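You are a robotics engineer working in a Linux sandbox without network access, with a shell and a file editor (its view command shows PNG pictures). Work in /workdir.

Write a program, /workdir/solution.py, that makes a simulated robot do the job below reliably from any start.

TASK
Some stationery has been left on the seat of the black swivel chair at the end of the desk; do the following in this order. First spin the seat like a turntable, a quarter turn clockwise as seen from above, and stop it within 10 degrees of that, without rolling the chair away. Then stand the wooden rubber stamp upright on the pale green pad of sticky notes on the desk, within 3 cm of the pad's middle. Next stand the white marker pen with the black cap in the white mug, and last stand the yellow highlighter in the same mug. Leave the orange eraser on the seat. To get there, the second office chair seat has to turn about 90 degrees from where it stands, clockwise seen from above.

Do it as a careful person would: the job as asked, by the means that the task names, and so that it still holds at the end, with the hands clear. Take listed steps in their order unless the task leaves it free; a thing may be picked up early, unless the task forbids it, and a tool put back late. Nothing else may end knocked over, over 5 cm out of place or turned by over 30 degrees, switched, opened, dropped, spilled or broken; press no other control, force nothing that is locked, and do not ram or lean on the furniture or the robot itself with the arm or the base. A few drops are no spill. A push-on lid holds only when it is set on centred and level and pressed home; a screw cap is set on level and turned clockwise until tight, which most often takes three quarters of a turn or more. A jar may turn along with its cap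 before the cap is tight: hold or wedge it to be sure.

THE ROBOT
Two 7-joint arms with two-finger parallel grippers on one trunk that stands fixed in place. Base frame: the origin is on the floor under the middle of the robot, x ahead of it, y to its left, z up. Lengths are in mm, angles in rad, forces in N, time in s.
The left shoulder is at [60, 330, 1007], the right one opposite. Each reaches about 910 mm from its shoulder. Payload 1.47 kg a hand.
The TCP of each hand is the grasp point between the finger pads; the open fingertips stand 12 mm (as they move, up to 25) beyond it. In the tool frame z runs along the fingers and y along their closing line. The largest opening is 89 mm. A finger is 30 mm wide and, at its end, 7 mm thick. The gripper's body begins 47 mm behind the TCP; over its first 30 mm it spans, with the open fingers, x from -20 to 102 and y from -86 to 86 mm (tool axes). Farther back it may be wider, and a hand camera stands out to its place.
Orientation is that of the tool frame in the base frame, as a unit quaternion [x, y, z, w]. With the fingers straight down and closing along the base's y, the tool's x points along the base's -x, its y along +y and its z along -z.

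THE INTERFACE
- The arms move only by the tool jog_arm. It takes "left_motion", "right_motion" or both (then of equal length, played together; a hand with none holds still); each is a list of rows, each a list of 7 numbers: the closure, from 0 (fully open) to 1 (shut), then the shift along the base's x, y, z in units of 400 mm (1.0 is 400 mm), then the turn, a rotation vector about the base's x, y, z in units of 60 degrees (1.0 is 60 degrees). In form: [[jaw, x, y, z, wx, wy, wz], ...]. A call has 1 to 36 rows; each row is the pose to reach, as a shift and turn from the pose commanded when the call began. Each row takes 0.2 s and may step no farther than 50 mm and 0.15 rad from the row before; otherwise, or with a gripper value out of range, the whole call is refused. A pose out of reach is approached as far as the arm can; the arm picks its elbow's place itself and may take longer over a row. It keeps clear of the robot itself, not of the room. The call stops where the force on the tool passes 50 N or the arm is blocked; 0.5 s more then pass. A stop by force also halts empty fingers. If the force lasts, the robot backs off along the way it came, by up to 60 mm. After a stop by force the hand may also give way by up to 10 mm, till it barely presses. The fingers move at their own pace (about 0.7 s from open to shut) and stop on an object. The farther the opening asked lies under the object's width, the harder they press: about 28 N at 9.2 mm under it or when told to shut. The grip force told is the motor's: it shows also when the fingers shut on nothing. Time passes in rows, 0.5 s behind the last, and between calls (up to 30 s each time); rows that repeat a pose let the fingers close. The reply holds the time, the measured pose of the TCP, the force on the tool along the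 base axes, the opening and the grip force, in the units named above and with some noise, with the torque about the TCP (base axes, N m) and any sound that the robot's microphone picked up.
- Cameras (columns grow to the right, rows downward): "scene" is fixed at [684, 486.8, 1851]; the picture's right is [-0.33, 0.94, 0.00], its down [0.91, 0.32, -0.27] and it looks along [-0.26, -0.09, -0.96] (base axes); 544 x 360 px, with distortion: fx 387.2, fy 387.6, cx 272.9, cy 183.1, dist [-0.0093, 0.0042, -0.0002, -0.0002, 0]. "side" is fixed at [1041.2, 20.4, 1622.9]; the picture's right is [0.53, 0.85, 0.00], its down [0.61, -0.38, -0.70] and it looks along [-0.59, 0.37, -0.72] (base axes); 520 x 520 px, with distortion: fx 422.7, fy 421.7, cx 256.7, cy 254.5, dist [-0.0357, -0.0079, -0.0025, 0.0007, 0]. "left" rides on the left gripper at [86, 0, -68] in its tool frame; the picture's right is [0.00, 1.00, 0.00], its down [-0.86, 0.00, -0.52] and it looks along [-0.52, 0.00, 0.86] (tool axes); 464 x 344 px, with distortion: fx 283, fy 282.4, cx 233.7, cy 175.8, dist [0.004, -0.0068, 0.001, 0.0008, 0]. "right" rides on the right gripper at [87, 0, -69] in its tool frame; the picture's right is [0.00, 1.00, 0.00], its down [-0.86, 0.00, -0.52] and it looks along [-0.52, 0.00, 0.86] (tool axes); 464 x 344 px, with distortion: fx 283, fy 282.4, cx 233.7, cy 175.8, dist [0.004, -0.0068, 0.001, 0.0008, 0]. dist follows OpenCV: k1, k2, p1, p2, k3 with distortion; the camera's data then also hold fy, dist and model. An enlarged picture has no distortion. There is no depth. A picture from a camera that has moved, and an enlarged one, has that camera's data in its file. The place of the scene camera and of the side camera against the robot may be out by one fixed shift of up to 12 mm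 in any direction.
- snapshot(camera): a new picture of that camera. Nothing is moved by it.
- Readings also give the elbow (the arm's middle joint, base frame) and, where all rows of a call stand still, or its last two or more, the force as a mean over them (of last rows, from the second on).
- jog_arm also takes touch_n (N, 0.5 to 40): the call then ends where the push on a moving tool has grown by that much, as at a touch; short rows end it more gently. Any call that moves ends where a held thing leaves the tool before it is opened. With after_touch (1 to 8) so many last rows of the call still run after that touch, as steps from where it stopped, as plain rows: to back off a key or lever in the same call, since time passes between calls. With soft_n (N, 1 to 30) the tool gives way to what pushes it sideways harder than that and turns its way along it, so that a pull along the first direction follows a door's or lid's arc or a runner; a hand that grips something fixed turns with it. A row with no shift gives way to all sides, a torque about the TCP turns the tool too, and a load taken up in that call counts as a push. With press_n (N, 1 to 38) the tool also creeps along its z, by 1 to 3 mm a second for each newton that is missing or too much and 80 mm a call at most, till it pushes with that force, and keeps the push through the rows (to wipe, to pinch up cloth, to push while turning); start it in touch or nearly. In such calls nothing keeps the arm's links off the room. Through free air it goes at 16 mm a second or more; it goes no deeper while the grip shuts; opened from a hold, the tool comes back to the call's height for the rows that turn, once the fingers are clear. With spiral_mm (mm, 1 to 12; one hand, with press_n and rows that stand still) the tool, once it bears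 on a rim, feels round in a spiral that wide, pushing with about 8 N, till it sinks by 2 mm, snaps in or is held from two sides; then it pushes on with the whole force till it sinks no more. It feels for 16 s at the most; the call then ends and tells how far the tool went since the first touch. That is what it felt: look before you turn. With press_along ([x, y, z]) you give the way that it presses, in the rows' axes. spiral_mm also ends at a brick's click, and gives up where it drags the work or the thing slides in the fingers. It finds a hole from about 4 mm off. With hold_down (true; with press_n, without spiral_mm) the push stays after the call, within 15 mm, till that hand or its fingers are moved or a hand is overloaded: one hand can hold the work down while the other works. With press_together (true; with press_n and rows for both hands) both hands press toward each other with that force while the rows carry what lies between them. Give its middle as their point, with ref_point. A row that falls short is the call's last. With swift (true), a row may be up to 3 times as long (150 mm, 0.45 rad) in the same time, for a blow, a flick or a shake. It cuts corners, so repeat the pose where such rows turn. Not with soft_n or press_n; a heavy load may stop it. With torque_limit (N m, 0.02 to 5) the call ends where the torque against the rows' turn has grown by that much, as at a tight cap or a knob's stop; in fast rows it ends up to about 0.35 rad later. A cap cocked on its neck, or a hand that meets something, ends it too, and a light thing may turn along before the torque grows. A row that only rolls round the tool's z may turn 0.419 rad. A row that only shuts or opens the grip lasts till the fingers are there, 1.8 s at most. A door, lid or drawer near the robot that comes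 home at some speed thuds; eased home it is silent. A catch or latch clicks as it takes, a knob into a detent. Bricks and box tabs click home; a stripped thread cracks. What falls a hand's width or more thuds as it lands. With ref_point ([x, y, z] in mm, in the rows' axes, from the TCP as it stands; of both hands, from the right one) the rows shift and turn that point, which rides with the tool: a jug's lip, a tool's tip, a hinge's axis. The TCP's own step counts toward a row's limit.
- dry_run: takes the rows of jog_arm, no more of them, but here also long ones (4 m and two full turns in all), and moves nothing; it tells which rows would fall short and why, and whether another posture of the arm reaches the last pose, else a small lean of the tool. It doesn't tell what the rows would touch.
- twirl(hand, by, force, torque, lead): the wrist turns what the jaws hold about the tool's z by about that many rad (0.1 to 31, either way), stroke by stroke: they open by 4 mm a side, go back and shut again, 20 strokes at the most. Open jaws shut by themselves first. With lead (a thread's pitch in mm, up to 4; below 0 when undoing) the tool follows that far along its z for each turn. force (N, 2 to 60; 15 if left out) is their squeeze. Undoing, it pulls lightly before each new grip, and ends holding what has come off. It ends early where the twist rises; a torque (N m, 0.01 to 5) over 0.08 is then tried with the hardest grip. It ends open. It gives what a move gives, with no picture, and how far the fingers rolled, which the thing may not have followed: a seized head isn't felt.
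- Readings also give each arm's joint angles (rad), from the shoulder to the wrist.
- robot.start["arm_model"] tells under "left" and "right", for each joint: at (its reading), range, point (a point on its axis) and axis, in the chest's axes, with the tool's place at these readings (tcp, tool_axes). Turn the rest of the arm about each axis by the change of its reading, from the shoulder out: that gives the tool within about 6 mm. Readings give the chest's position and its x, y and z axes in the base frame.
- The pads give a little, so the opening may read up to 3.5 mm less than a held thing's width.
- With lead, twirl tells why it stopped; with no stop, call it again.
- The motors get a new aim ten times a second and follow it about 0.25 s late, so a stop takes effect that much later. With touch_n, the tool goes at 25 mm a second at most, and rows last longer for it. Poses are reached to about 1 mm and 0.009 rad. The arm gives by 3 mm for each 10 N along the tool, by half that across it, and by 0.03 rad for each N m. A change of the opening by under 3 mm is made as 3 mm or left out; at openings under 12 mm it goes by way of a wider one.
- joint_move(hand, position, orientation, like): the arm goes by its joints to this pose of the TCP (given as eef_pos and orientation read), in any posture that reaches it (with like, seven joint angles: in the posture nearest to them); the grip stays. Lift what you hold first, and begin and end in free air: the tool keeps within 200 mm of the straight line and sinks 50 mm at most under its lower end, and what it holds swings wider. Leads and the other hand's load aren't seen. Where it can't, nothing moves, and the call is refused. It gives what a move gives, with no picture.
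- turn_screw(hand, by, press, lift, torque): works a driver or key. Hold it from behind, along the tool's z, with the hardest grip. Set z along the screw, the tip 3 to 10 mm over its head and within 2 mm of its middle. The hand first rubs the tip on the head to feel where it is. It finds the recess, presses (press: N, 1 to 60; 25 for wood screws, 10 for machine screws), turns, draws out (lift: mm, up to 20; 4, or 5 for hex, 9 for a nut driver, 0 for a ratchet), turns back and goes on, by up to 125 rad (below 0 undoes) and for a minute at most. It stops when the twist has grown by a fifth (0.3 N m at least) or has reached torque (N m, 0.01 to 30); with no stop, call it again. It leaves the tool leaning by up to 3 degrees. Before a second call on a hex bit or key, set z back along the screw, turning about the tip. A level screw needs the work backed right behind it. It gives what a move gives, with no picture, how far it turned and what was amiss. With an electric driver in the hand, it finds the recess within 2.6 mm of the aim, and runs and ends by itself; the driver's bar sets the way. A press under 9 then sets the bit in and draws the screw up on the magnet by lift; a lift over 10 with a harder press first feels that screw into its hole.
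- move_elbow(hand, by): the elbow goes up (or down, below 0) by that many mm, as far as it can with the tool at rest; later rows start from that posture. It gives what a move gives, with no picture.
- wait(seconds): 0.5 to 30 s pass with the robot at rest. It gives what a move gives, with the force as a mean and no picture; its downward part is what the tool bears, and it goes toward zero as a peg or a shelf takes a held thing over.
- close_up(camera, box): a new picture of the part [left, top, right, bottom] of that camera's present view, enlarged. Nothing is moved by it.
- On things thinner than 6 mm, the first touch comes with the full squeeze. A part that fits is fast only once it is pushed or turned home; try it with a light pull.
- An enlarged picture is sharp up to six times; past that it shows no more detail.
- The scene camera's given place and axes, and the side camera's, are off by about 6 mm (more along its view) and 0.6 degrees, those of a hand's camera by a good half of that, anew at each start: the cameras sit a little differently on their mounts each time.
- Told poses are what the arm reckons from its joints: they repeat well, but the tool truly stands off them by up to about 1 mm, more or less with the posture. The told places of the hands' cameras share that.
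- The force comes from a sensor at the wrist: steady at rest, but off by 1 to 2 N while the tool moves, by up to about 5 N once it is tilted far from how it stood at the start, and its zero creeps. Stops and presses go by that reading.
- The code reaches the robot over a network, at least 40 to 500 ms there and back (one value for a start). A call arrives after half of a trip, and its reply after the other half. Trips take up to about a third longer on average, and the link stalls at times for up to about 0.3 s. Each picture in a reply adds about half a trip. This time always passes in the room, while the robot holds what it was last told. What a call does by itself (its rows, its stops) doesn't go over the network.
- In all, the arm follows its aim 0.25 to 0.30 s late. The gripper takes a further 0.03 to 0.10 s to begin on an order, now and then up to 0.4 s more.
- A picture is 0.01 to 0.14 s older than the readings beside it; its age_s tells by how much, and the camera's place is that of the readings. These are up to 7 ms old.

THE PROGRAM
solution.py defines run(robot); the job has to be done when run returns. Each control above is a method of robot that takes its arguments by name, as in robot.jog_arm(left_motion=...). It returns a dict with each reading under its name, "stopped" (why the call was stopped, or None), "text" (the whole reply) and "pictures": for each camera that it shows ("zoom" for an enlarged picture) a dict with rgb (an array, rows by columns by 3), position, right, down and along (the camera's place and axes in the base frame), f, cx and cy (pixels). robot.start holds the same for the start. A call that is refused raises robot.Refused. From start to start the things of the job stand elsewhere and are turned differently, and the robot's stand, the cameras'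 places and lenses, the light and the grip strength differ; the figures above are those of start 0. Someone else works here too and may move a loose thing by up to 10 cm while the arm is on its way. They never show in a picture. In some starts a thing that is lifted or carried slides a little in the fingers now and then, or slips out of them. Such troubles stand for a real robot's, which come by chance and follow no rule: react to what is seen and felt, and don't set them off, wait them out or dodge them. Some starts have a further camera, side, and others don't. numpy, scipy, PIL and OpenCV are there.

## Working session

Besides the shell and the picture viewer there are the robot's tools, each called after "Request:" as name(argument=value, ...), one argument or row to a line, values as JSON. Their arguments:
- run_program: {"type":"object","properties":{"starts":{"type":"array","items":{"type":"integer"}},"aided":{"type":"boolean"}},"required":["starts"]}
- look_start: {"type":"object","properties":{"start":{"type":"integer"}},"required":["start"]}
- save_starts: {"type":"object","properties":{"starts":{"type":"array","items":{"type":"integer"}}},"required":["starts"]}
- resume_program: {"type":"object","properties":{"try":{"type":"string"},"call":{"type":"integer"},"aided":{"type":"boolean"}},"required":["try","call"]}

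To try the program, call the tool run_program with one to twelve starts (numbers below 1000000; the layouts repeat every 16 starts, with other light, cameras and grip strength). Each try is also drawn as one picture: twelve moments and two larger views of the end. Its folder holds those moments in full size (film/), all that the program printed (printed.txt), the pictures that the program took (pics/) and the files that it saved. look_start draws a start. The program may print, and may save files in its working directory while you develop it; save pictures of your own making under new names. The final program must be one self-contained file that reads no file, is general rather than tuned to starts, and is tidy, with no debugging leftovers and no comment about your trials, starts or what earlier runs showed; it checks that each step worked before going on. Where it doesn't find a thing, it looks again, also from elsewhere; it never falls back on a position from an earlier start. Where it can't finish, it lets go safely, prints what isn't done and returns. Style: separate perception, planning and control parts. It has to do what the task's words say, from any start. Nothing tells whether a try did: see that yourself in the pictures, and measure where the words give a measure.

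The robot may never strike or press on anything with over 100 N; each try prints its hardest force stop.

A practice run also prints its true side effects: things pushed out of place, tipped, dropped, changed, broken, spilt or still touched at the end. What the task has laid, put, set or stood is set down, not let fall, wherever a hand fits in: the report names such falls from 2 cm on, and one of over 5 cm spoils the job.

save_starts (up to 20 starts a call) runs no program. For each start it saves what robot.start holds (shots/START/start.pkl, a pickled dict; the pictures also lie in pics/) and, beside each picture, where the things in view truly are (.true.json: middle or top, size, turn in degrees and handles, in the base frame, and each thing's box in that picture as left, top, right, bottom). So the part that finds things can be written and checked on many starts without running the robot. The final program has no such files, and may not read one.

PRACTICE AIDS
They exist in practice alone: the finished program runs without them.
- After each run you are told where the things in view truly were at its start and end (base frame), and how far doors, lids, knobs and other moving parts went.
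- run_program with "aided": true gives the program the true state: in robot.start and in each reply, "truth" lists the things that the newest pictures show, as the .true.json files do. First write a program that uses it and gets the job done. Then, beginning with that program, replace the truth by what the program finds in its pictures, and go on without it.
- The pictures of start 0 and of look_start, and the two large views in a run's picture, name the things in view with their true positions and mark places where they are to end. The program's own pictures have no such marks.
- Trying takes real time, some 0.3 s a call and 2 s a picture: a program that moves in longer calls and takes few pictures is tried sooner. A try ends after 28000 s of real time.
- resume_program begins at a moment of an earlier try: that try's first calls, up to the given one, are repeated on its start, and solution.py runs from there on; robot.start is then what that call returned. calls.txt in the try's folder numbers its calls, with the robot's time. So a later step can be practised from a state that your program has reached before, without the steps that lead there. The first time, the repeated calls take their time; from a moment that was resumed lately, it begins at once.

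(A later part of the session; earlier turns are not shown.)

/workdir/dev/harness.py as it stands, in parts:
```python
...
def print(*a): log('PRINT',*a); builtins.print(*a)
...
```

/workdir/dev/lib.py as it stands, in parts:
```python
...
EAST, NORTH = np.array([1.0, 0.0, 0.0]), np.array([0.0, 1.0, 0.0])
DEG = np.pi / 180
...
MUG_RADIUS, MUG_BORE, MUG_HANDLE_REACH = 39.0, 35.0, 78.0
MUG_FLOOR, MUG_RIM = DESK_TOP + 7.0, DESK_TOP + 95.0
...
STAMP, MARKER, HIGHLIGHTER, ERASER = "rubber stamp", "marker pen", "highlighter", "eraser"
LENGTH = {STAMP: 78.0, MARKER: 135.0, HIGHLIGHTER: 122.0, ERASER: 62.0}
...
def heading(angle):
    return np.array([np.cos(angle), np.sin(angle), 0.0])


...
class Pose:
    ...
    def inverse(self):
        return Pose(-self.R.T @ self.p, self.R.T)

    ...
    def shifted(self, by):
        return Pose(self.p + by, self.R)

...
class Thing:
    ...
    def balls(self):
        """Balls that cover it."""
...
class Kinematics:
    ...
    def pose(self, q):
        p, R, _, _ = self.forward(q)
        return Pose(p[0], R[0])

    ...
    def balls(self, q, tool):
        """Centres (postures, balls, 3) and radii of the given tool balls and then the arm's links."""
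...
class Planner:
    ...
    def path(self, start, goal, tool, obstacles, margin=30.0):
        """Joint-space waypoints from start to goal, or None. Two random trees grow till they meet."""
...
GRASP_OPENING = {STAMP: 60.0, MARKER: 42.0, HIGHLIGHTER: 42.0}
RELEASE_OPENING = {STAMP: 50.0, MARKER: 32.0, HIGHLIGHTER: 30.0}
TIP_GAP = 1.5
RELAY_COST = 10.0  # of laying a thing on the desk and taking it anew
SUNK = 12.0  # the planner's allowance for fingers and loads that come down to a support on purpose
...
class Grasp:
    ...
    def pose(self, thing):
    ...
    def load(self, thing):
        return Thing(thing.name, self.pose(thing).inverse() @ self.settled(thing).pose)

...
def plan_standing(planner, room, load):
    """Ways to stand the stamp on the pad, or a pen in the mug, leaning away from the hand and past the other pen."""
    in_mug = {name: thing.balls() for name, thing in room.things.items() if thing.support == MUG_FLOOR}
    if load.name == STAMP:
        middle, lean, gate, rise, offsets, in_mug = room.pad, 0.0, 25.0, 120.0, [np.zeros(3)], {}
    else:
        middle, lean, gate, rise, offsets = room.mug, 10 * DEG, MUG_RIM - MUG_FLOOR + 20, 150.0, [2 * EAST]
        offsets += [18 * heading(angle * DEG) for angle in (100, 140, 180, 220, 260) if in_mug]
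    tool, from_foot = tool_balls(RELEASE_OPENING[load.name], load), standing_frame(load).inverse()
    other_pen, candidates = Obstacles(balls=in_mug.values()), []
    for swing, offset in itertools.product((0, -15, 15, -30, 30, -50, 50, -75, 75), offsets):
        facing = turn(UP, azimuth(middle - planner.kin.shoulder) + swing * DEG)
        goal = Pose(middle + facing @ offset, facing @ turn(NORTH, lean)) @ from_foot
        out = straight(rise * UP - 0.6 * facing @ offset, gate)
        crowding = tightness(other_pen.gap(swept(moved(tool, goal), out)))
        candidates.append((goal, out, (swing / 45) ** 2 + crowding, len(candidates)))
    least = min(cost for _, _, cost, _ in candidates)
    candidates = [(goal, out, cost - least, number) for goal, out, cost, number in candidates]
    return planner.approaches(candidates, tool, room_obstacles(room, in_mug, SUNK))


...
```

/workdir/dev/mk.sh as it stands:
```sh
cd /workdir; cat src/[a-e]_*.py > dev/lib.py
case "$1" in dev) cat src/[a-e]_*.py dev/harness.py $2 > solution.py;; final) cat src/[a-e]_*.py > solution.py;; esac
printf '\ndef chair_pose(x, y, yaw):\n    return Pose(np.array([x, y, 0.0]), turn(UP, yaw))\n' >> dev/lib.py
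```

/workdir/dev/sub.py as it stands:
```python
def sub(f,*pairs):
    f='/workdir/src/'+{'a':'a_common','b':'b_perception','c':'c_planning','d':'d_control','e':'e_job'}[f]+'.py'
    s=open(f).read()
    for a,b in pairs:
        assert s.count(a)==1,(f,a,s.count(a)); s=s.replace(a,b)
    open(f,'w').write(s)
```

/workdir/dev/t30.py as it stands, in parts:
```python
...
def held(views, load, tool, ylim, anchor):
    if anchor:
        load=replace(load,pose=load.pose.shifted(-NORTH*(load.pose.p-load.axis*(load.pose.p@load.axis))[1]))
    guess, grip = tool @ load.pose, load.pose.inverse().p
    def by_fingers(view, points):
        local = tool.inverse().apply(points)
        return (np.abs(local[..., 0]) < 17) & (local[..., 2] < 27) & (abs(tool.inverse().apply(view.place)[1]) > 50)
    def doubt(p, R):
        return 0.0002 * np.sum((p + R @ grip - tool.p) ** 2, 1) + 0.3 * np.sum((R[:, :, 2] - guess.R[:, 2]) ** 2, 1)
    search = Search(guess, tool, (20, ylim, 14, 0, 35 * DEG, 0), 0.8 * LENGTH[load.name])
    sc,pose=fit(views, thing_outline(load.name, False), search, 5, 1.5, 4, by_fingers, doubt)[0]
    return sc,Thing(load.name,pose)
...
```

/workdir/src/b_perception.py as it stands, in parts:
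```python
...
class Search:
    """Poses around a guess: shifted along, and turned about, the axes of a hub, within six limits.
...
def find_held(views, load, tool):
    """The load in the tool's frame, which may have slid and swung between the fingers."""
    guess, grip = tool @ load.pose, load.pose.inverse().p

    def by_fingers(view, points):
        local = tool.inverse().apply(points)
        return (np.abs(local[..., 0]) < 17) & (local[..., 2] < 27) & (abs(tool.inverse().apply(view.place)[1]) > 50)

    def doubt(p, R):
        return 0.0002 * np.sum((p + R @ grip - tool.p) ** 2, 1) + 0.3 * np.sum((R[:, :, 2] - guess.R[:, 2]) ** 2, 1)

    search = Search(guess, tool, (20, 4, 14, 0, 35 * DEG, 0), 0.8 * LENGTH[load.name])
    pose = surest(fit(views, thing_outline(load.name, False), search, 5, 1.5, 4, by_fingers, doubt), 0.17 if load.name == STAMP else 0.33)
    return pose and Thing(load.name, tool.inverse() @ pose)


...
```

```bash
cd /workdir; cp -r src my/bak2; python3 - <<'E'
import sys; sys.path.insert(0,'dev')
from sub import sub
sub('b',
('''    guess, grip = tool @ load.pose, load.pose.inverse().p
''','''    centred = load.pose.shifted(-(load.pose.p - load.pose.p @ load.axis * load.axis)[1] * NORTH)
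    guess, grip = tool @ centred, centred.inverse().p
'''),
('''Search(guess, tool, (20, 4, 14, 0, 35 * DEG, 0), 0.8 * LENGTH[load.name])''','''Search(guess, tool, (20, 2, 14, 0, 35 * DEG, 0), 0.8 * LENGTH[load.name])'''))
sub('c',
('''RELEASE_OPENING = {STAMP: 50.0, MARKER: 32.0, HIGHLIGHTER: 30.0}
''','''RELEASE_OPENING = {STAMP: 50.0, MARKER: 32.0, HIGHLIGHTER: 30.0}
RELEASE_LEAN = {STAMP: 0.0, MARKER: 13 * DEG, HIGHLIGHTER: 10 * DEG}
'''),
('''        middle, lean, gate, rise, offsets, in_mug = room.pad, 0.0, 25.0, 120.0, [np.zeros(3)], {}
    else:
        middle, lean, gate, rise, offsets = room.mug, 10 * DEG, MUG_RIM - MUG_FLOOR + 20, 150.0, [2 * EAST]
        offsets += [18 * heading(angle * DEG) for angle in (100, 140, 180, 220, 260) if in_mug]
''','''        middle, gate, rise, offsets, in_mug = room.pad, 25.0, 120.0, [np.zeros(3)], {}
    else:
        depth = MUG_RIM - MUG_FLOOR
        middle, gate, rise, offsets = room.mug, depth + 20, 150.0, [(MUG_BORE / 2 - depth * np.tan(lean)) * EAST]
        offsets += [18 * heading(angle * DEG) for angle in (100, 140, 180, 220, 260) if in_mug]
'''),
('''    in_mug = {name: thing.balls() for name, thing in room.things.items() if thing.support == MUG_FLOOR}
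''','''    in_mug = {name: thing.balls() for name, thing in room.things.items() if thing.support == MUG_FLOOR}
    lean = RELEASE_LEAN[load.name]
'''))
E
python3 -c "
import numpy as np
for l in (10,13): print(17.5-88*np.tan(np.radians(l)))"
sh dev/mk.sh dev; python3 -c "import solution"; cat dev/harness.py; cat dev/sum.py
```

```text
1.983225697655083
-2.816400819049555


# ---- development harness ----
import json, pickle, time, traceback, builtins
np.set_printoptions(precision=1, suppress=True, linewidth=220)
LOG=open('log.txt','w'); H={'T':{}, 'n':0, 'scores':[], 'recs':[], 't':0}
def log(*a): LOG.write('%3d %4.0fs '%(H['n'],H['t'])+' '.join(str(x) for x in a)+'\n'); LOG.flush()
def print(*a): log('PRINT',*a); builtins.print(*a)
CH='second office chair seat'
def chair_pose(x, y, yaw): return Pose(np.array([x, y, 0.0]), turn(UP, yaw))
class Spy:
    def __init__(s,robot):
        H['K']={k:Kinematics(robot.start,k) for k in ('left','right')}; s._r=robot; s.start=robot.start; s.Refused=robot.Refused; H['T']={t['name']:t for t in robot.start.get('truth',[])}
    def __getattr__(s,name):
        def f(**kw):
            q0=H.get('q',{}).get(kw.get('hand'))
            r2=lambda x: np.round(x,2).tolist() if x is not None else None
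            try: r=getattr(s._r,name)(**kw)
            except s.Refused as e:
                log('REFUSED',name,kw.get('hand'),np.array(kw.get('position',0)),e,'from',r2(q0),'like',r2(kw.get('like')))
                H.setdefault('jm',[]).append(dict(n=H['n'],q0=q0,kw=kw,q=None)); raise
            if 'left_joint angles' in r: H['q']={k:r[k+'_joint angles'] for k in ('left','right')}
            H['n']+=1; H['t']=r.get('time',H['t'])
            if r['stopped'] and 'as much as was asked' not in r['stopped']: log('STOP',name,r['stopped'])
            for k in r:
                if 'sound' in k or 'hear' in k: log('SOUND',k,r[k])
            if name=='joint_move' and 'like' in kw:
                H.setdefault('jm',[]).append(dict(n=H['n'],q0=q0,kw=kw,q=H['q'][kw['hand']]))
                d=joint_distance(np.array(r[kw['hand']+'_joint angles']),np.array(kw['like']))
                if d>120 and np.abs(np.subtract(*H['K'][kw['hand']].forward([H['q'][kw['hand']],kw['like']])[2])).max()>30: log('OFFPATH',kw['hand'],round(d),'from',r2(q0),'like',r2(kw['like']),'got',r2(H['q'][kw['hand']]))
            if r['pictures']:
                for t in r.get('truth',[]): H['T'][t['name']]=t
                for p in r['pictures'].values(): p['n']=H['n']
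            return r
        return f
_init=View.__init__
def __init(self,p): _init(self,p); self.pic=p
View.__init__=__init
_surest=surest
def surest(fits,least):
    H['scores'].append(max(fits,key=lambda p:p[0])); return _surest(fits,least)
def true_place(name):
    T=H['T']
    if name==STAMP: return at_height(T['sticky notes']['centre'],PAD_TOP)
    return at_height(np.array(T['mug']['centre'])-19*heading(T['mug']['yaw']*DEG),MUG_FLOOR)
def true_chair(): C=H['T'][CH]; return chair_pose(*C['pivot'][:2],(C['now']-90)*DEG)
def err(fn,a,r):
    T=H['T']
    try:
        if r is None:
            return 'None'+(' truth %s'%T[a[1]]['centre'] if fn in('find_resting','find_in_mug') and a[1] in T else '')
        if fn=='find_chair': c=true_chair(); return '%s %.1fdeg'%((r.p-c.p)[:2],wrap(yaw_of(r)-yaw_of(c))/DEG)
        if fn=='find_desk': return '%s %.1fdeg'%((r.p-true_chair().p-[-266,-383,0])[:2],yaw_of(r)/DEG)
        if fn=='find_bin': return (r-true_chair().p-[275,-654,0])[:2]
        if fn=='find_place': return (r-true_place(a[1]))[:2]
        if fn=='find_bare_patches': return len(r)
        if fn=='find_held':
            w=Thing(r.name,a[2]@r.pose); g=Thing(r.name,a[2]@a[1].pose); t=T[r.name]; el=lambda th:(np.arccos(min(1,th.axis[2])) if r.name==STAMP else np.arcsin(abs(th.axis[2])))/DEG
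            return 'est %s guess %s tilt est %.0f guess %.0f true %s'%(w.middle-t['centre'],g.middle-t['centre'],el(w),el(g),t['tilt'])
        return '%s tilt %.0f true %s'%(r.middle-T[r.name]['centre'],np.arcsin(min(1,abs(r.axis[2])))/DEG,T[r.name]['tilt'])
    except KeyError: return 'found'
def plain(x):
    if isinstance(x,View): return ('View',{k:v for k,v in x.pic.items()})
    if isinstance(x,Pose): return ('Pose',x.p,x.R)
    if isinstance(x,Thing): return ('Thing',x.name,plain(x.pose),x.support)
    if isinstance(x,Area): return ('Area',plain(x.pose),x.reach)
    if isinstance(x,list): return [plain(y) for y in x]
    return x
def wrap_finder(fn):
    inner=globals()[fn]
    def f(*a):
        H['scores']=[]; r=inner(*a); sc=H['scores'][-1][0] if H['scores'] else 0
        nm=a[1] if len(a)>1 and isinstance(a[1],str) else ''
        log('  ',fn[5:],nm,'%.2f'%sc,err(fn,a,r))
        H['recs'].append(dict(fn=fn,n=H['n'],args=plain(list(a)),score=sc,result=plain(r) if fn!='find_bare_patches' else None,T=dict(H['T'])))
        return r
    globals()[fn]=f
for fn in [k for k in list(globals()) if k.startswith('find_')]: wrap_finder(fn)
def wrap_method(cls,m,after=None):
    inner=getattr(cls,m)
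    def f(self,*a,**k):
        if not after: log(m,*[x.side if isinstance(x,Arm) else x for x in a if isinstance(x,(str,Arm,int,float))])
        r=inner(self,*a,**k)
        if after: after(self,r,*a)
        return r
    setattr(cls,m,f)
for m in ('swivel','deliver','take','stand','release','lay_down','clear_hands'): wrap_method(Job,m)
wrap_method(Job,'line_up',lambda s,w,*a: log('  way',w[0].side,w[1].choice,'cost %.1f'%w[1].cost))
wrap_method(Arm,'feel',lambda s,r,goal,force: log('  feel',r,s.pose.p-goal.p,s.force))
wrap_method(Arm,'set_jaws',lambda s,r,o: o==0 and log('  grip',s.opening,s.force))
wrap_method(Planner,'path',lambda s,r,*a: r is None and log('NOPATH'))
wrap_method(Pilot,'_reach',lambda s,w,arm,ways: log('  at',arm.side,w.hover.p.round(),'cost %.1f'%w.cost))
_run=run
def run(robot):
    t0=time.process_time()
    try: _run(Spy(robot))
    except Exception: print(traceback.format_exc()[-900:])
    log('cpu',round(time.process_time()-t0))
    pickle.dump(H['recs'],open('recs.pkl','wb')); pickle.dump(H.get('jm',[]),open('jm.pkl','wb'))
wrap_method(Arm,'clamp',lambda s,r,o: log('  clamp',s.opening,s.force))
# summary of runs: sum.py pattern [v]
import sys,glob,re
for d in sorted(glob.glob('/workdir/runs/'+sys.argv[1]),key=lambda d:(d.split('/')[-1][:3],int(d.split('start')[-1]))):
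    try: L=open(d+'/log.txt').read().splitlines()
    except FileNotFoundError: continue
    print('==',d.split('/')[-1],L[-1].strip(),'refused',sum('REFUSED' in l for l in L))
    for l in L:
        w=l.split()
        if len(w)<3: continue
        if w[2] in('STOP','NOPATH','SOUND') or w[2]=='PRINT' and w[3]!='Done:' or w[2]=='OFFPATH' or w[2] in ('lay_down',) or ' None' in l and w[2]!='resting': print('   ',l[:200])
```

Request:
run_program(
  starts=[360,361,362,363,364,365,366,367,368,369,370,371],
  aided=true,
)

```text
start 360: the program ran to its end; ended at 289 s after 155 calls; force stops 0; side effects: none; picture: runs/030_start360/film.png
truly, at the start (base frame, mm): second office chair seat middle [500.0, 550.0, 591.0], turned to 90.0 degrees (shut 0.0, open 90.0); rubber stamp middle [461.0, 361.0, 505.0], turned -90.0 degrees; sticky notes middle [424.0, -174.0, 755.0], turned -67.0 degrees; marker pen middle [369.0, 607.0, 475.0], turned 153.0 degrees; mug middle [575.0, -40.0, 797.0], turned -44.0 degrees; highlighter middle [368.0, 445.0, 474.0], turned -124.0 degrees
truly, at the end (base frame, mm): second office chair seat middle [600.0, 450.0, 591.0], turned to 0.2 degrees (shut 0.0, open 90.0); rubber stamp middle [423.0, -175.0, 799.0], turned -124.0 degrees; sticky notes middle [424.0, -174.0, 755.0], turned -67.0 degrees; marker pen middle [580.0, -35.0, 824.0], turned 145.0 degrees; mug middle [575.0, -40.0, 797.0], turned -44.0 degrees; highlighter middle [559.0, -34.0, 812.0], turned 117.0 degrees
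truly, parts that move: second office chair seat turns from 0 (shut) to 90 (open) degrees: 90 at the start, 0.2 to 90 on the way, 0.2 at the end
Done: the seat is turned, the stamp stands on the pad and both pens stand in the mug.

start 361: the program ran to its end; ended at 305 s after 159 calls; force stops 0; side effects: none; picture: runs/030_start361/film.png
truly, at the start (base frame, mm): second office chair seat middle [500.0, 550.0, 591.0], turned to 90.0 degrees (shut 0.0, open 90.0); rubber stamp middle [695.0, 552.0, 505.0], turned -90.0 degrees; sticky notes middle [551.0, -36.0, 755.0], turned -16.0 degrees; marker pen middle [363.0, 365.0, 475.0], turned -79.0 degrees; mug middle [427.0, -204.0, 797.0], turned -138.0 degrees; highlighter middle [431.0, 503.0, 474.0], turned -53.0 degrees
truly, at the end (base frame, mm): second office chair seat middle [600.0, 451.0, 591.0], turned to 0.4 degrees (shut 0.0, open 90.0); rubber stamp middle [549.0, -41.0, 799.0], turned -168.0 degrees; sticky notes middle [551.0, -36.0, 755.0], turned -16.0 degrees; marker pen middle [444.0, -210.0, 823.0], turned -70.0 degrees; mug middle [427.0, -204.0, 797.0], turned -138.0 degrees; highlighter middle [450.0, -191.0, 813.0], turned -50.0 degrees
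truly, parts that move: second office chair seat turns from 0 (shut) to 90 (open) degrees: 90 at the start, 0.4 to 90 on the way, 0.4 at the end
Done: the seat is turned, the stamp stands on the pad and both pens stand in the mug.

start 362: the program ran to its end; ended at 299 s after 151 calls; force stops 0; side effects: none; picture: runs/030_start362/film.png
truly, at the start (base frame, mm): second office chair seat middle [500.0, 550.0, 591.0], turned to 90.0 degrees (shut 0.0, open 90.0); rubber stamp middle [379.0, 425.0, 505.0], turned -90.0 degrees; sticky notes middle [337.0, -120.0, 755.0], turned 126.0 degrees; marker pen middle [475.0, 411.0, 475.0], turned -40.0 degrees; mug middle [509.0, -107.0, 797.0], turned 98.0 degrees; highlighter middle [683.0, 357.0, 474.0], turned -63.0 degrees
truly, at the end (base frame, mm): second office chair seat middle [600.0, 450.0, 591.0], turned to 0.3 degrees (shut 0.0, open 90.0); rubber stamp middle [336.0, -121.0, 799.0], turned -148.0 degrees; sticky notes middle [337.0, -120.0, 755.0], turned 126.0 degrees; marker pen middle [526.0, -137.0, 824.0], turned -24.0 degrees; mug middle [509.0, -107.0, 797.0], turned 98.0 degrees; highlighter middle [507.0, -132.0, 813.0], turned 102.0 degrees
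truly, parts that move: second office chair seat turns from 0 (shut) to 90 (open) degrees: 90 at the start, 0.3 to 90.1 on the way, 0.3 at the end
Done: the seat is turned, the stamp stands on the pad and both pens stand in the mug.

start 363: the program ran to its end; ended at 290 s after 162 calls; force stops 0; side effects: none; picture: runs/030_start363/film.png
truly, at the start (base frame, mm): second office chair seat middle [500.0, 500.0, 591.0], turned to 90.0 degrees (shut 0.0, open 90.0); rubber stamp middle [473.0, 234.0, 505.0], turned -90.0 degrees; sticky notes middle [486.0, -230.0, 755.0], turned -175.0 degrees; marker pen middle [410.0, 306.0, 475.0], turned 84.0 degrees; mug middle [670.0, -65.0, 797.0], turned 22.0 degrees; highlighter middle [329.0, 344.0, 474.0], turned -126.0 degrees
truly, at the end (base frame, mm): second office chair seat middle [600.0, 399.0, 591.0], turned to -0.3 degrees (shut 0.0, open 90.0); rubber stamp middle [482.0, -239.0, 799.0], turned -3.0 degrees; sticky notes middle [486.0, -230.0, 755.0], turned -175.0 degrees; marker pen middle [668.0, -84.0, 823.0], turned -15.0 degrees; mug middle [670.0, -65.0, 797.0], turned 22.0 degrees; highlighter middle [645.0, -78.0, 813.0], turned 92.0 degrees
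truly, parts that move: second office chair seat turns from 0 (shut) to 90 (open) degrees: 90 at the start, -0.3 to 90 on the way, -0.3 at the end
Done: the seat is turned, the stamp stands on the pad and both pens stand in the mug.

start 364: the program ran to its end; ended at 358 s after 163 calls; force stops 0; side effects: none; picture: runs/030_start364/film.png
truly, at the start (base frame, mm): second office chair seat middle [500.0, 550.0, 591.0], turned to 90.0 degrees (shut 0.0, open 90.0); rubber stamp middle [559.0, 291.0, 505.0], turned -90.0 degrees; sticky notes middle [350.0, -227.0, 755.0], turned 71.0 degrees; marker pen middle [337.0, 471.0, 475.0], turned 98.0 degrees; mug middle [550.0, -148.0, 797.0], turned -109.0 degrees; highlighter middle [676.0, 335.0, 474.0], turned 91.0 degrees
truly, at the end (base frame, mm): second office chair seat middle [600.0, 450.0, 591.0], turned to 0.1 degrees (shut 0.0, open 90.0); rubber stamp middle [338.0, -239.0, 799.0], turned -135.0 degrees; sticky notes middle [350.0, -227.0, 755.0], turned 71.0 degrees; marker pen middle [573.0, -140.0, 823.0], turned 159.0 degrees; mug middle [550.0, -148.0, 797.0], turned -109.0 degrees; highlighter middle [558.0, -122.0, 813.0], turned -159.0 degrees
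truly, parts that move: second office chair seat turns from 0 (shut) to 90 (open) degrees: 90 at the start, 0.1 to 90 on the way, 0.1 at the end
Done: the seat is turned, the stamp stands on the pad and both pens stand in the mug.

start 365: the program ran to its end; ended at 378 s after 178 calls; force stops 0; side effects: none; picture: runs/030_start365/film.png
truly, at the start (base frame, mm): second office chair seat middle [600.0, 350.0, 591.0], turned to 90.0 degrees (shut 0.0, open 90.0); rubber stamp middle [761.0, 248.0, 505.0], turned -90.0 degrees; sticky notes middle [462.0, -327.0, 755.0], turned -65.0 degrees; marker pen middle [547.0, 124.0, 475.0], turned -79.0 degrees; mug middle [634.0, -417.0, 797.0], turned 158.0 degrees; highlighter middle [702.0, 337.0, 474.0], turned 102.0 degrees
truly, at the end (base frame, mm): second office chair seat middle [700.0, 251.0, 591.0], turned to 0.5 degrees (shut 0.0, open 90.0); rubber stamp middle [461.0, -327.0, 799.0], turned -128.0 degrees; sticky notes middle [462.0, -327.0, 755.0], turned -65.0 degrees; marker pen middle [668.0, -432.0, 824.0], turned -11.0 degrees; mug middle [634.0, -417.0, 797.0], turned 159.0 degrees; highlighter middle [648.0, -431.0, 813.0], turned -54.0 degrees
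truly, parts that move: second office chair seat turns from 0 (shut) to 90 (open) degrees: 90 at the start, 0.5 to 90.6 on the way, 0.5 at the end
Done: the seat is turned, the stamp stands on the pad and both pens stand in the mug.

start 366: the program ran to its end; ended at 307 s after 165 calls; force stops 0; side effects: none; picture: runs/030_start366/film.png
truly, at the start (base frame, mm): second office chair seat middle [600.0, 350.0, 591.0], turned to 90.0 degrees (shut 0.0, open 90.0); rubber stamp middle [643.0, 325.0, 505.0], turned -90.0 degrees; sticky notes middle [457.0, -397.0, 755.0], turned -10.0 degrees; marker pen middle [508.0, 63.0, 475.0], turned 40.0 degrees; mug middle [496.0, -280.0, 797.0], turned 13.0 degrees; highlighter middle [786.0, 102.0, 474.0], turned 5.0 degrees
truly, at the end (base frame, mm): second office chair seat middle [700.0, 249.0, 591.0], turned to -0.4 degrees (shut 0.0, open 90.0); rubber stamp middle [458.0, -393.0, 799.0], turned 159.0 degrees; sticky notes middle [457.0, -397.0, 755.0], turned -10.0 degrees; marker pen middle [487.0, -300.0, 824.0], turned -49.0 degrees; mug middle [496.0, -280.0, 797.0], turned 13.0 degrees; highlighter middle [498.0, -285.0, 817.0], turned 130.0 degrees
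truly, parts that move: second office chair seat turns from 0 (shut) to 90 (open) degrees: 90 at the start, -0.4 to 90 on the way, -0.4 at the end
Setback: the marker pen slipped out of the fingers.
Done: the seat is turned, the stamp stands on the pad and both pens stand in the mug.

start 367: the program ran to its end; ended at 289 s after 158 calls; force stops 0; side effects: none; picture: runs/030_start367/film.png
truly, at the start (base frame, mm): second office chair seat middle [500.0, 550.0, 591.0], turned to 90.0 degrees (shut 0.0, open 90.0); rubber stamp middle [620.0, 450.0, 505.0], turned -90.0 degrees; sticky notes middle [329.0, 1.0, 755.0], turned 101.0 degrees; marker pen middle [392.0, 503.0, 475.0], turned -45.0 degrees; mug middle [583.0, -166.0, 797.0], turned -68.0 degrees; highlighter middle [563.0, 307.0, 474.0], turned 116.0 degrees
truly, at the end (base frame, mm): second office chair seat middle [600.0, 447.0, 591.0], turned to -1.4 degrees (shut 0.0, open 90.0); rubber stamp middle [328.0, -11.0, 799.0], turned -102.0 degrees; sticky notes middle [329.0, 1.0, 755.0], turned 101.0 degrees; marker pen middle [589.0, -164.0, 824.0], turned -30.0 degrees; mug middle [583.0, -166.0, 797.0], turned -68.0 degrees; highlighter middle [571.0, -160.0, 814.0], turned -61.0 degrees
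truly, parts that move: second office chair seat turns from 0 (shut) to 90 (open) degrees: 90 at the start, -1.4 to 90 on the way, -1.4 at the end
Done: the seat is turned, the stamp stands on the pad and both pens stand in the mug.

start 368: the program ran to its end; ended at 267 s after 148 calls; force stops 0; side effects: none; picture: runs/030_start368/film.png
truly, at the start (base frame, mm): second office chair seat middle [500.0, 550.0, 591.0], turned to 90.0 degrees (shut 0.0, open 90.0); rubber stamp middle [663.0, 439.0, 505.0], turned -90.0 degrees; sticky notes middle [463.0, 28.0, 755.0], turned 25.0 degrees; marker pen middle [356.0, 414.0, 475.0], turned -136.0 degrees; mug middle [626.0, 23.0, 797.0], turned -27.0 degrees; highlighter middle [375.0, 262.0, 474.0], turned -118.0 degrees
truly, at the end (base frame, mm): second office chair seat middle [600.0, 453.0, 591.0], turned to 1.7 degrees (shut 0.0, open 90.0); rubber stamp middle [461.0, 25.0, 799.0], turned -84.0 degrees; sticky notes middle [463.0, 28.0, 755.0], turned 25.0 degrees; marker pen middle [630.0, 28.0, 824.0], turned 170.0 degrees; mug middle [626.0, 23.0, 797.0], turned -27.0 degrees; highlighter middle [605.0, 22.0, 813.0], turned -55.0 degrees
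truly, parts that move: second office chair seat turns from 0 (shut) to 90 (open) degrees: 90 at the start, 1.7 to 90.1 on the way, 1.7 at the end
Done: the seat is turned, the stamp stands on the pad and both pens stand in the mug.

start 369: the program ran to its end; ended at 269 s after 159 calls; force stops 0; side effects: none; picture: runs/030_start369/film.png
truly, at the start (base frame, mm): second office chair seat middle [500.0, 550.0, 591.0], turned to 90.0 degrees (shut 0.0, open 90.0); rubber stamp middle [386.0, 480.0, 505.0], turned -90.0 degrees; sticky notes middle [347.0, -170.0, 755.0], turned 64.0 degrees; marker pen middle [445.0, 613.0, 475.0], turned 25.0 degrees; mug middle [576.0, -173.0, 797.0], turned -143.0 degrees; highlighter middle [677.0, 369.0, 474.0], turned -46.0 degrees
truly, at the end (base frame, mm): second office chair seat middle [600.0, 450.0, 591.0], turned to -0.2 degrees (shut 0.0, open 90.0); rubber stamp middle [343.0, -174.0, 799.0], turned 108.0 degrees; sticky notes middle [347.0, -170.0, 755.0], turned 64.0 degrees; marker pen middle [601.0, -176.0, 823.0], turned 146.0 degrees; mug middle [576.0, -173.0, 797.0], turned -143.0 degrees; highlighter middle [580.0, -167.0, 813.0], turned 90.0 degrees
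truly, parts that move: second office chair seat turns from 0 (shut) to 90 (open) degrees: 90 at the start, -0.3 to 90.1 on the way, -0.2 at the end
Done: the seat is turned, the stamp stands on the pad and both pens stand in the mug.

start 370: the program ran to its end; ended at 272 s after 151 calls; force stops 0; side effects: none; picture: runs/030_start370/film.png
truly, at the start (base frame, mm): second office chair seat middle [600.0, 350.0, 591.0], turned to 90.0 degrees (shut 0.0, open 90.0); rubber stamp middle [579.0, 221.0, 505.0], turned -90.0 degrees; sticky notes middle [475.0, -328.0, 755.0], turned 158.0 degrees; marker pen middle [484.0, 215.0, 475.0], turned -114.0 degrees; mug middle [727.0, -208.0, 797.0], turned -79.0 degrees; highlighter middle [742.0, 115.0, 474.0], turned 19.0 degrees
truly, at the end (base frame, mm): second office chair seat middle [701.0, 250.0, 591.0], turned to -0.1 degrees (shut 0.0, open 90.0); rubber stamp middle [474.0, -327.0, 799.0], turned -132.0 degrees; sticky notes middle [475.0, -328.0, 755.0], turned 158.0 degrees; marker pen middle [736.0, -206.0, 824.0], turned -40.0 degrees; mug middle [727.0, -208.0, 797.0], turned -79.0 degrees; highlighter middle [723.0, -191.0, 817.0], turned 125.0 degrees
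truly, parts that move: second office chair seat turns from 0 (shut) to 90 (open) degrees: 90 at the start, -0.1 to 90.3 on the way, -0.1 at the end
Done: the seat is turned, the stamp stands on the pad and both pens stand in the mug.

start 371: the program ran to its end; ended at 283 s after 167 calls; force stops 0; side effects: none; picture: runs/030_start371/film.png
truly, at the start (base frame, mm): second office chair seat middle [500.0, 550.0, 591.0], turned to 90.0 degrees (shut 0.0, open 90.0); rubber stamp middle [535.0, 432.0, 505.0], turned -90.0 degrees; sticky notes middle [315.0, 19.0, 755.0], turned 73.0 degrees; marker pen middle [415.0, 391.0, 475.0], turned -121.0 degrees; mug middle [429.0, -157.0, 797.0], turned -106.0 degrees; highlighter middle [303.0, 397.0, 474.0], turned 121.0 degrees
truly, at the end (base frame, mm): second office chair seat middle [600.0, 452.0, 591.0], turned to 1.0 degrees (shut 0.0, open 90.0); rubber stamp middle [314.0, 15.0, 799.0], turned -123.0 degrees; sticky notes middle [315.0, 19.0, 755.0], turned 73.0 degrees; marker pen middle [439.0, -159.0, 824.0], turned -66.0 degrees; mug middle [429.0, -157.0, 797.0], turned -106.0 degrees; highlighter middle [434.0, -140.0, 817.0], turned 96.0 degrees
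truly, parts that move: second office chair seat turns from 0 (shut) to 90 (open) degrees: 90 at the start, 1 to 90 on the way, 1 at the end
Done: the seat is turned, the stamp stands on the pad and both pens stand in the mug.
```

```bash
cd /workdir; python3 dev/sum.py '030*'; grep -v ' at \| chair \|resting' runs/030_start364/log.txt | sed -n 1,60p | cut -c1-190
```

```text
== 030_start360 155  289s cpu 38 refused 0
== 030_start361 158  305s cpu 38 refused 1
== 030_start362 151  299s cpu 39 refused 0
== 030_start363 162  290s cpu 39 refused 0
== 030_start364 162  358s cpu 38 refused 1
      0    0s    desk  0.03 None
== 030_start365 178  378s cpu 45 refused 0
    114  244s lay_down left
== 030_start366 165  307s cpu 42 refused 0
     80  147s STOP jog_arm stopped in row 6 (left hand): the held thing left the tool; the commanded pose is now the measured one
     80  147s PRINT Setback: the marker pen slipped out of the fingers.
== 030_start367 158  289s cpu 41 refused 0
      0    0s    desk  0.08 None
== 030_start368 148  266s cpu 40 refused 0
== 030_start369 159  269s cpu 37 refused 0
== 030_start370 151  272s cpu 37 refused 0
== 030_start371 162  283s cpu 40 refused 5
  0    0s    desk  0.03 None
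  3    4s    desk  0.82 [-11.2  -2.3] -0.2deg
  3    4s    bin  0.31 [-5.2 -2.6]
  3    4s    place rubber stamp 0.85 [-7.9 -3.2]
  3    4s    place marker pen 0.75 [-10.   -4.8]
  6   13s swivel -1.5707963267948966
 11   33s   feel False [0.3 0.9 0.7] [ 0.  -0.2  0. ]
 12   37s   clamp 59.6 [5.5 0.1 1.3]
 27   70s deliver rubber stamp
 33   82s   way left Grasp(by_foot=False, slant=20, closing=2.792526803190927, roll=0, opening=60.0) cost 0.0
 33   82s take left rubber stamp
 35   88s    again  0.58 [-3.3  0.9  0. ] tilt 90 true 0
 36   93s   feel False [ 0.1 -0.2 -0.3] [0.3 0.  0. ]
 37   94s   grip 31.2 [0.2 0.1 0. ]
 38   97s stand left
 49  116s    place rubber stamp 1.01 [-11.1 -18. ]
 51  116s    held  0.24 est [ 2.1  0.  -7.1] guess [-0.  -0.2 -0.3] tilt est 6 guess 0 true 0
 53  122s    place rubber stamp 1.03 [-12.  -19.1]
 55  122s    held  0.28 est [  1.8  -0.5 -10. ] guess [ 1.9 -0.4 -6.9] tilt est 0 guess 0 true 6
 57  129s   feel True [ 0.  -0.3 20.3] [0.4 0.5 0.6]
 57  129s release left
 66  144s    place rubber stamp 0.87 [-2.8 -0.5]
 66  144s deliver marker pen
 75  166s   way left Grasp(by_foot=True, slant=80, closing=0.0, roll=0.0, opening=42.0) cost 2.2
 75  166s take left marker pen
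 77  171s    again  0.85 [-0.1  6.7  0. ] tilt 0 true 0
 78  175s   feel False [-0.8 -0.1 -0.2] [0.2 0.3 0. ]
 79  178s   grip 16.8 [-0.2  0.5  0. ]
 80  180s stand left
 82  184s REFUSED joint_move left [606.7 337.9 945. ] it found no way there; nothing moved from [-0.78, 0.28, 0.6, 2.4, 0.22, -0.1, 1.2] like [-0.82, 0.02, 0.84, 2.5, 0.16, -0.15, 0.64]
 89  198s    place marker pen 0.80 [ -3.2 -12.9]
 90  198s    held  0.51 est [-0.5 -4.4 -4.4] guess [-1.5 -1.4  0.6] tilt est 75 guess 77 true 77
 92  201s    place marker pen 0.75 [ -2.1 -10.6]
 93  201s    held  0.63 est [ 1.3 -5.4 -5. ] guess [-0.2 -4.7 -4.3] tilt est 77 guess 77 true 79
 96  214s   feel True [-0.3 -0.8 24.9] [0.3 0.1 0.6]
 96  214s release left
104  227s    place marker pen 0.88 [-3.1 -5.6]
104  227s    in_mug marker pen 0.75 [ 0.7 -3.7 -1.3] tilt 71 true 72
104  227s deliver highlighter
116  254s   way right Grasp(by_foot=True, slant=80, closing=0.0, roll=0.0, opening=42.0) cost 3.4
116  254s take right highlighter
118  260s    again  0.77 [-7.5 -2.1  0.5] tilt 0 true 0
119  264s   feel False [-0.6 -0.7 -1.8] [0.2 0.3 0. ]
120  266s   grip 16.0 [0.1 0.5 0. ]
121  268s stand right
129  284s    place highlighter 0.69 [ 4.5 -4. ]
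130  284s    held  0.51 est [ 5.4 -1.4  2.8] guess [ 2.6 -0.2  7.5] tilt est 80 guess 80 true 80
132  288s    place highlighter 0.63 [ 4.4 -4.2]
133  288s    held  0.53 est [ 5.3 -1.8  1.5] guess [ 5.  -1.3  2.5] tilt est 79 guess 80 true 79
135  300s   feel True [ 1.9  0.4 30.7] [0.9 1.5 0.7]
135  300s release right
145  319s    place highlighter 0.85 [-3.1 -6.6]
145  319s    in_mug highlighter 0.65 [ 3.8 -2.4  2.1] tilt 72 true 63
150  331s    place rubber stamp 0.94 [-6.8 -5.4]
155  343s    place marker pen 0.84 [-3.  -6.4]
155  343s    in_mug marker pen 0.78 [-1.3 -4.6 -2.6] tilt 70 true 74
160  353s PRINT Done: the seat is turned, the stamp stands on the pad and both pens stand in the mug.
160  353s clear_hands
162  358s cpu 38
```

```bash
cd /workdir; grep -h 'held' runs/030*/log.txt | cut -c1-170 | awk '{print}' | head -100
```

```text
 50  106s    held  0.38 est [-1.4  0.2 -0.6] guess [-1.3  2.1 -0.3] tilt est 3 guess 0 true 0
 54  109s    held  0.40 est [-0.8  0.4 -0.1] guess [-1.3  0.3  0.3] tilt est 1 guess 0 true 3
 87  163s    held  0.65 est [-0.9 -0.6  1.7] guess [-0.9  3.3 -6.6] tilt est 77 guess 77 true 77
 90  166s    held  0.64 est [-2.1 -0.8  2.1] guess [-1.2 -0.7  0.9] tilt est 76 guess 77 true 77
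124  229s    held  0.61 est [0.1 0.4 1.2] guess [-0.2  0.2 -6.5] tilt est 79 guess 80 true 80
127  233s    held  0.60 est [-0.2  0.6  3. ] guess [-0.1  0.2  1.5] tilt est 80 guess 80 true 81
 46   98s    held  0.41 est [-0.8  0.9 -5.6] guess [-1.6  0.1 -0.2] tilt est 3 guess 0 true 4
 50  101s    held  0.41 est [-1.3  0.8 -5.3] guess [-1.5 -0.1 -5.3] tilt est 2 guess 1 true 3
 86  170s    held  0.72 est [0.3 3.6 3.4] guess [-0.2  0.5 -2.8] tilt est 78 guess 77 true 77
 89  172s    held  0.65 est [0.5 2.8 4. ] guess [0.  3.  3.4] tilt est 77 guess 77 true 76
124  239s    held  0.61 est [-0.8  3.7  1.3] guess [-1.3  1.2  0.8] tilt est 81 guess 80 true 81
127  243s    held  0.55 est [-2.4  0.1  6.2] guess [-0.2  3.   2. ] tilt est 81 guess 80 true 80
130  245s    held  0.56 est [-0.6  2.4  4. ] guess [-3.   0.4  5.5] tilt est 80 guess 80 true 80
 51  106s    held  0.45 est [ 0.6 -1.1 -3.4] guess [ 2.5 -3.4 -0. ] tilt est 1 guess 0 true 0
 55  110s    held  0.44 est [ 0.5 -0.6 -3.2] guess [ 0.4 -1.1 -2.7] tilt est 1 guess 0 true 1
 84  165s    held  0.65 est [1.9 3.6 0.1] guess [2.2 1.4 5.3] tilt est 76 guess 77 true 77
 87  168s    held  0.72 est [ 0.7  1.7 -1.4] guess [ 0.8  2.3 -0.7] tilt est 78 guess 77 true 78
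119  234s    held  0.62 est [ 0.3 -0.6 -1.2] guess [-0.   0.6  2.6] tilt est 78 guess 80 true 80
122  237s    held  0.58 est [ 1.4  0.7 -2.5] guess [ 0.6 -1.  -0.8] tilt est 81 guess 80 true 81
 56  110s    held  0.39 est [ 0.2  3.6 -7.2] guess [-0.2  0.8  0.1] tilt est 1 guess 0 true 0
 60  114s    held  0.37 est [-0.   3.7 -8.6] guess [ 0.4  3.2 -7.4] tilt est 1 guess 0 true 0
 94  168s    held  0.72 est [ 1.1  2.7 -3.3] guess [ 0.5  0.7 -1.7] tilt est 79 guess 77 true 77
 97  171s    held  0.67 est [ 0.3  2.9 -3.2] guess [ 0.6  2.7 -3.3] tilt est 77 guess 77 true 76
131  233s    held  0.60 est [ 0.4 -1.2 -1.7] guess [ 0.1 -0.2 -0.8] tilt est 79 guess 80 true 80
134  236s    held  0.60 est [ 0.6 -0.5 -2.4] guess [-0.5 -0.9 -2.6] tilt est 80 guess 80 true 80
 51  116s    held  0.24 est [ 2.1  0.  -7.1] guess [-0.  -0.2 -0.3] tilt est 6 guess 0 true 0
 55  122s    held  0.28 est [  1.8  -0.5 -10. ] guess [ 1.9 -0.4 -6.9] tilt est 0 guess 0 true 6
 90  198s    held  0.51 est [-0.5 -4.4 -4.4] guess [-1.5 -1.4  0.6] tilt est 75 guess 77 true 77
 93  201s    held  0.63 est [ 1.3 -5.4 -5. ] guess [-0.2 -4.7 -4.3] tilt est 77 guess 77 true 79
130  284s    held  0.51 est [ 5.4 -1.4  2.8] guess [ 2.6 -0.2  7.5] tilt est 80 guess 80 true 80
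133  288s    held  0.53 est [ 5.3 -1.8  1.5] guess [ 5.  -1.3  2.5] tilt est 79 guess 80 true 79
 48  110s    held  0.37 est [-1.1 -2.1 -2.3] guess [-0.5 -1.2  1. ] tilt est 2 guess 0 true 0
 52  114s    held  0.36 est [-0.5 -2.  -2.6] guess [-0.7 -1.4 -2.5] tilt est 0 guess 0 true 2
 86  182s    held  0.67 est [ 0.3 -0.8  4.4] guess [-3.2  1.2  2.1] tilt est 79 guess 77 true 80
 89  185s    held  0.59 est [ 1.3 -1.6  3.8] guess [ 0.7 -1.2  4.1] tilt est 76 guess 77 true 78
151  321s    held  0.49 est [-1.6 -0.8 -5.4] guess [ 0.5 -0.2  1.5] tilt est 81 guess 80 true 82
154  324s    held  0.55 est [-1.8 -0.9 -5.6] guess [-0.3 -2.  -3.5] tilt est 80 guess 80 true 80
 52  101s    held  0.39 est [-1.6 -3.6  1.2] guess [-0.1 -4.  -0.1] tilt est 4 guess 0 true 0
 56  104s    held  0.38 est [-1.3 -4.8  1.6] guess [-2.8 -5.6  1.1] tilt est 1 guess 0 true 6
 80  147s STOP jog_arm stopped in row 6 (left hand): the held thing left the tool; the commanded pose is now the measured one
101  184s    held  0.68 est [-0.1  0.2 -1.8] guess [ 1.  -0.7  6.8] tilt est 79 guess 77 true 83
104  187s    held  0.67 est [ 1.5  3.1 -3.4] guess [ 0.2  1.  -1.9] tilt est 77 guess 77 true 81
137  254s    held  0.62 est [1.8 1.5 1.7] guess [ 0.4 -0.1  4.2] tilt est 80 guess 80 true 80
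140  257s    held  0.62 est [1.6 1.6 1.8] guess [1.5 1.9 1.9] tilt est 80 guess 80 true 80
 49   98s    held  0.32 est [-2.2  5.7 -6.9] guess [ 0.4 -0.7  0.5] tilt est 2 guess 0 true 0
 53  101s    held  0.40 est [-3.   6.2 -9.1] guess [-2.2  5.2 -6.8] tilt est 2 guess 0 true 2
 90  166s    held  0.69 est [-1.   2.3 -1.9] guess [ 0.7  0.6 -2.2] tilt est 78 guess 77 true 77
 93  168s    held  0.69 est [ 0.1  2.1 -2.8] guess [-0.6  1.6 -1.3] tilt est 76 guess 77 true 76
129  235s    held  0.64 est [-0.8  4.3 -5.8] guess [-0.1  1.1 -2.2] tilt est 80 guess 80 true 80
132  238s    held  0.63 est [ 0.1  5.  -8.9] guess [-0.3  3.7 -5.7] tilt est 80 guess 80 true 80
 49   98s    held  0.27 est [ 1.  -1.1 -1.7] guess [-1.5  1.6 -0.9] tilt est 1 guess 0 true 4
 53  102s    held  0.30 est [ 1.2 -1.6 -2.6] guess [ 0.8 -1.4 -1.4] tilt est 2 guess 0 true 3
 87  158s    held  0.57 est [ 2.6 -3.   1.4] guess [ 0.4 -2.4  2.5] tilt est 78 guess 77 true 79
 90  160s    held  0.54 est [ 3.5 -3.8  3.5] guess [ 3.1 -2.6  0.8] tilt est 75 guess 77 true 79
124  227s    held  0.63 est [ 2.3 -0.3 -2.1] guess [-1.2  1.6 -4.1] tilt est 81 guess 80 true 81
127  230s    held  0.55 est [ 1.9 -1.  -2. ] guess [ 2.  -1.2 -1.6] tilt est 80 guess 80 true 80
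 53   98s    held  0.41 est [ 0.4 -5.7 -4.5] guess [-2.   2.6  0.9] tilt est 4 guess 0 true 2
 57  101s    held  0.44 est [ 0.3 -5.6 -4.3] guess [ 0.  -5.5 -5.6] tilt est 1 guess 0 true 4
 92  155s    held  0.72 est [ 2.5 -2.6 -1.7] guess [-3.2 -2.2 -1.9] tilt est 76 guess 77 true 77
 95  157s    held  0.72 est [ 2.6 -3.5 -2. ] guess [ 2.5 -3.1 -2.4] tilt est 78 guess 77 true 78
130  220s    held  0.64 est [-0.5 -5.6  0.1] guess [-0.3  0.7 -4. ] tilt est 79 guess 80 true 80
133  223s    held  0.63 est [ 0.  -5.9  0.9] guess [-0.2 -6.   0.9] tilt est 80 guess 80 true 81
 50   98s    held  0.38 est [ 1.8 -3.7  0.7] guess [ 3.2 -2.3  0.9] tilt est 4 guess 0 true 5
 54  102s    held  0.35 est [ 2.7 -3.4  1.6] guess [ 1.6 -3.9  1.3] tilt est 1 guess 0 true 7
 86  152s    held  0.70 est [ 0.6  0.8 -1.8] guess [1.2 0.5 3.4] tilt est 77 guess 77 true 77
 89  154s    held  0.66 est [ 1.1  1.8 -1.6] guess [ 0.8  0.7 -0.6] tilt est 77 guess 77 true 77
124  221s    held  0.60 est [ 2.5  0.4 -0.9] guess [ 0.8 -0.6  2.2] tilt est 79 guess 80 true 80
127  223s    held  0.57 est [ 2.9 -0.4  2.6] guess [ 2.7 -0.2 -0.7] tilt est 80 guess 80 true 81
 49   91s    held  0.39 est [-2.6  4.4 -7.2] guess [-0.9  1.5 -0.1] tilt est 1 guess 0 true 0
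 53   94s    held  0.37 est [-2.2  0.1 -9.1] guess [-3.3  4.9 -6.2] tilt est 9 guess 0 true 1
 57   96s    held  0.43 est [ 0.6 -1.6 -7.9] guess [-0.7 -0.6 -9.5] tilt est 3 guess 0 true 8
 91  155s    held  0.75 est [0.6 1.6 1.8] guess [-1.3  1.1 -3.5] tilt est 78 guess 77 true 77
 94  157s    held  0.68 est [1.2 2.1 1.1] guess [1.2 2.4 1.5] tilt est 77 guess 77 true 76
134  235s    held  0.60 est [-0.5 -1.8  2.7] guess [-0.4  1.  -3.2] tilt est 80 guess 80 true 80
137  237s    held  0.60 est [-1.3 -1.3  3.6] guess [-0.4 -0.8  3.1] tilt est 80 guess 80 true 80
```

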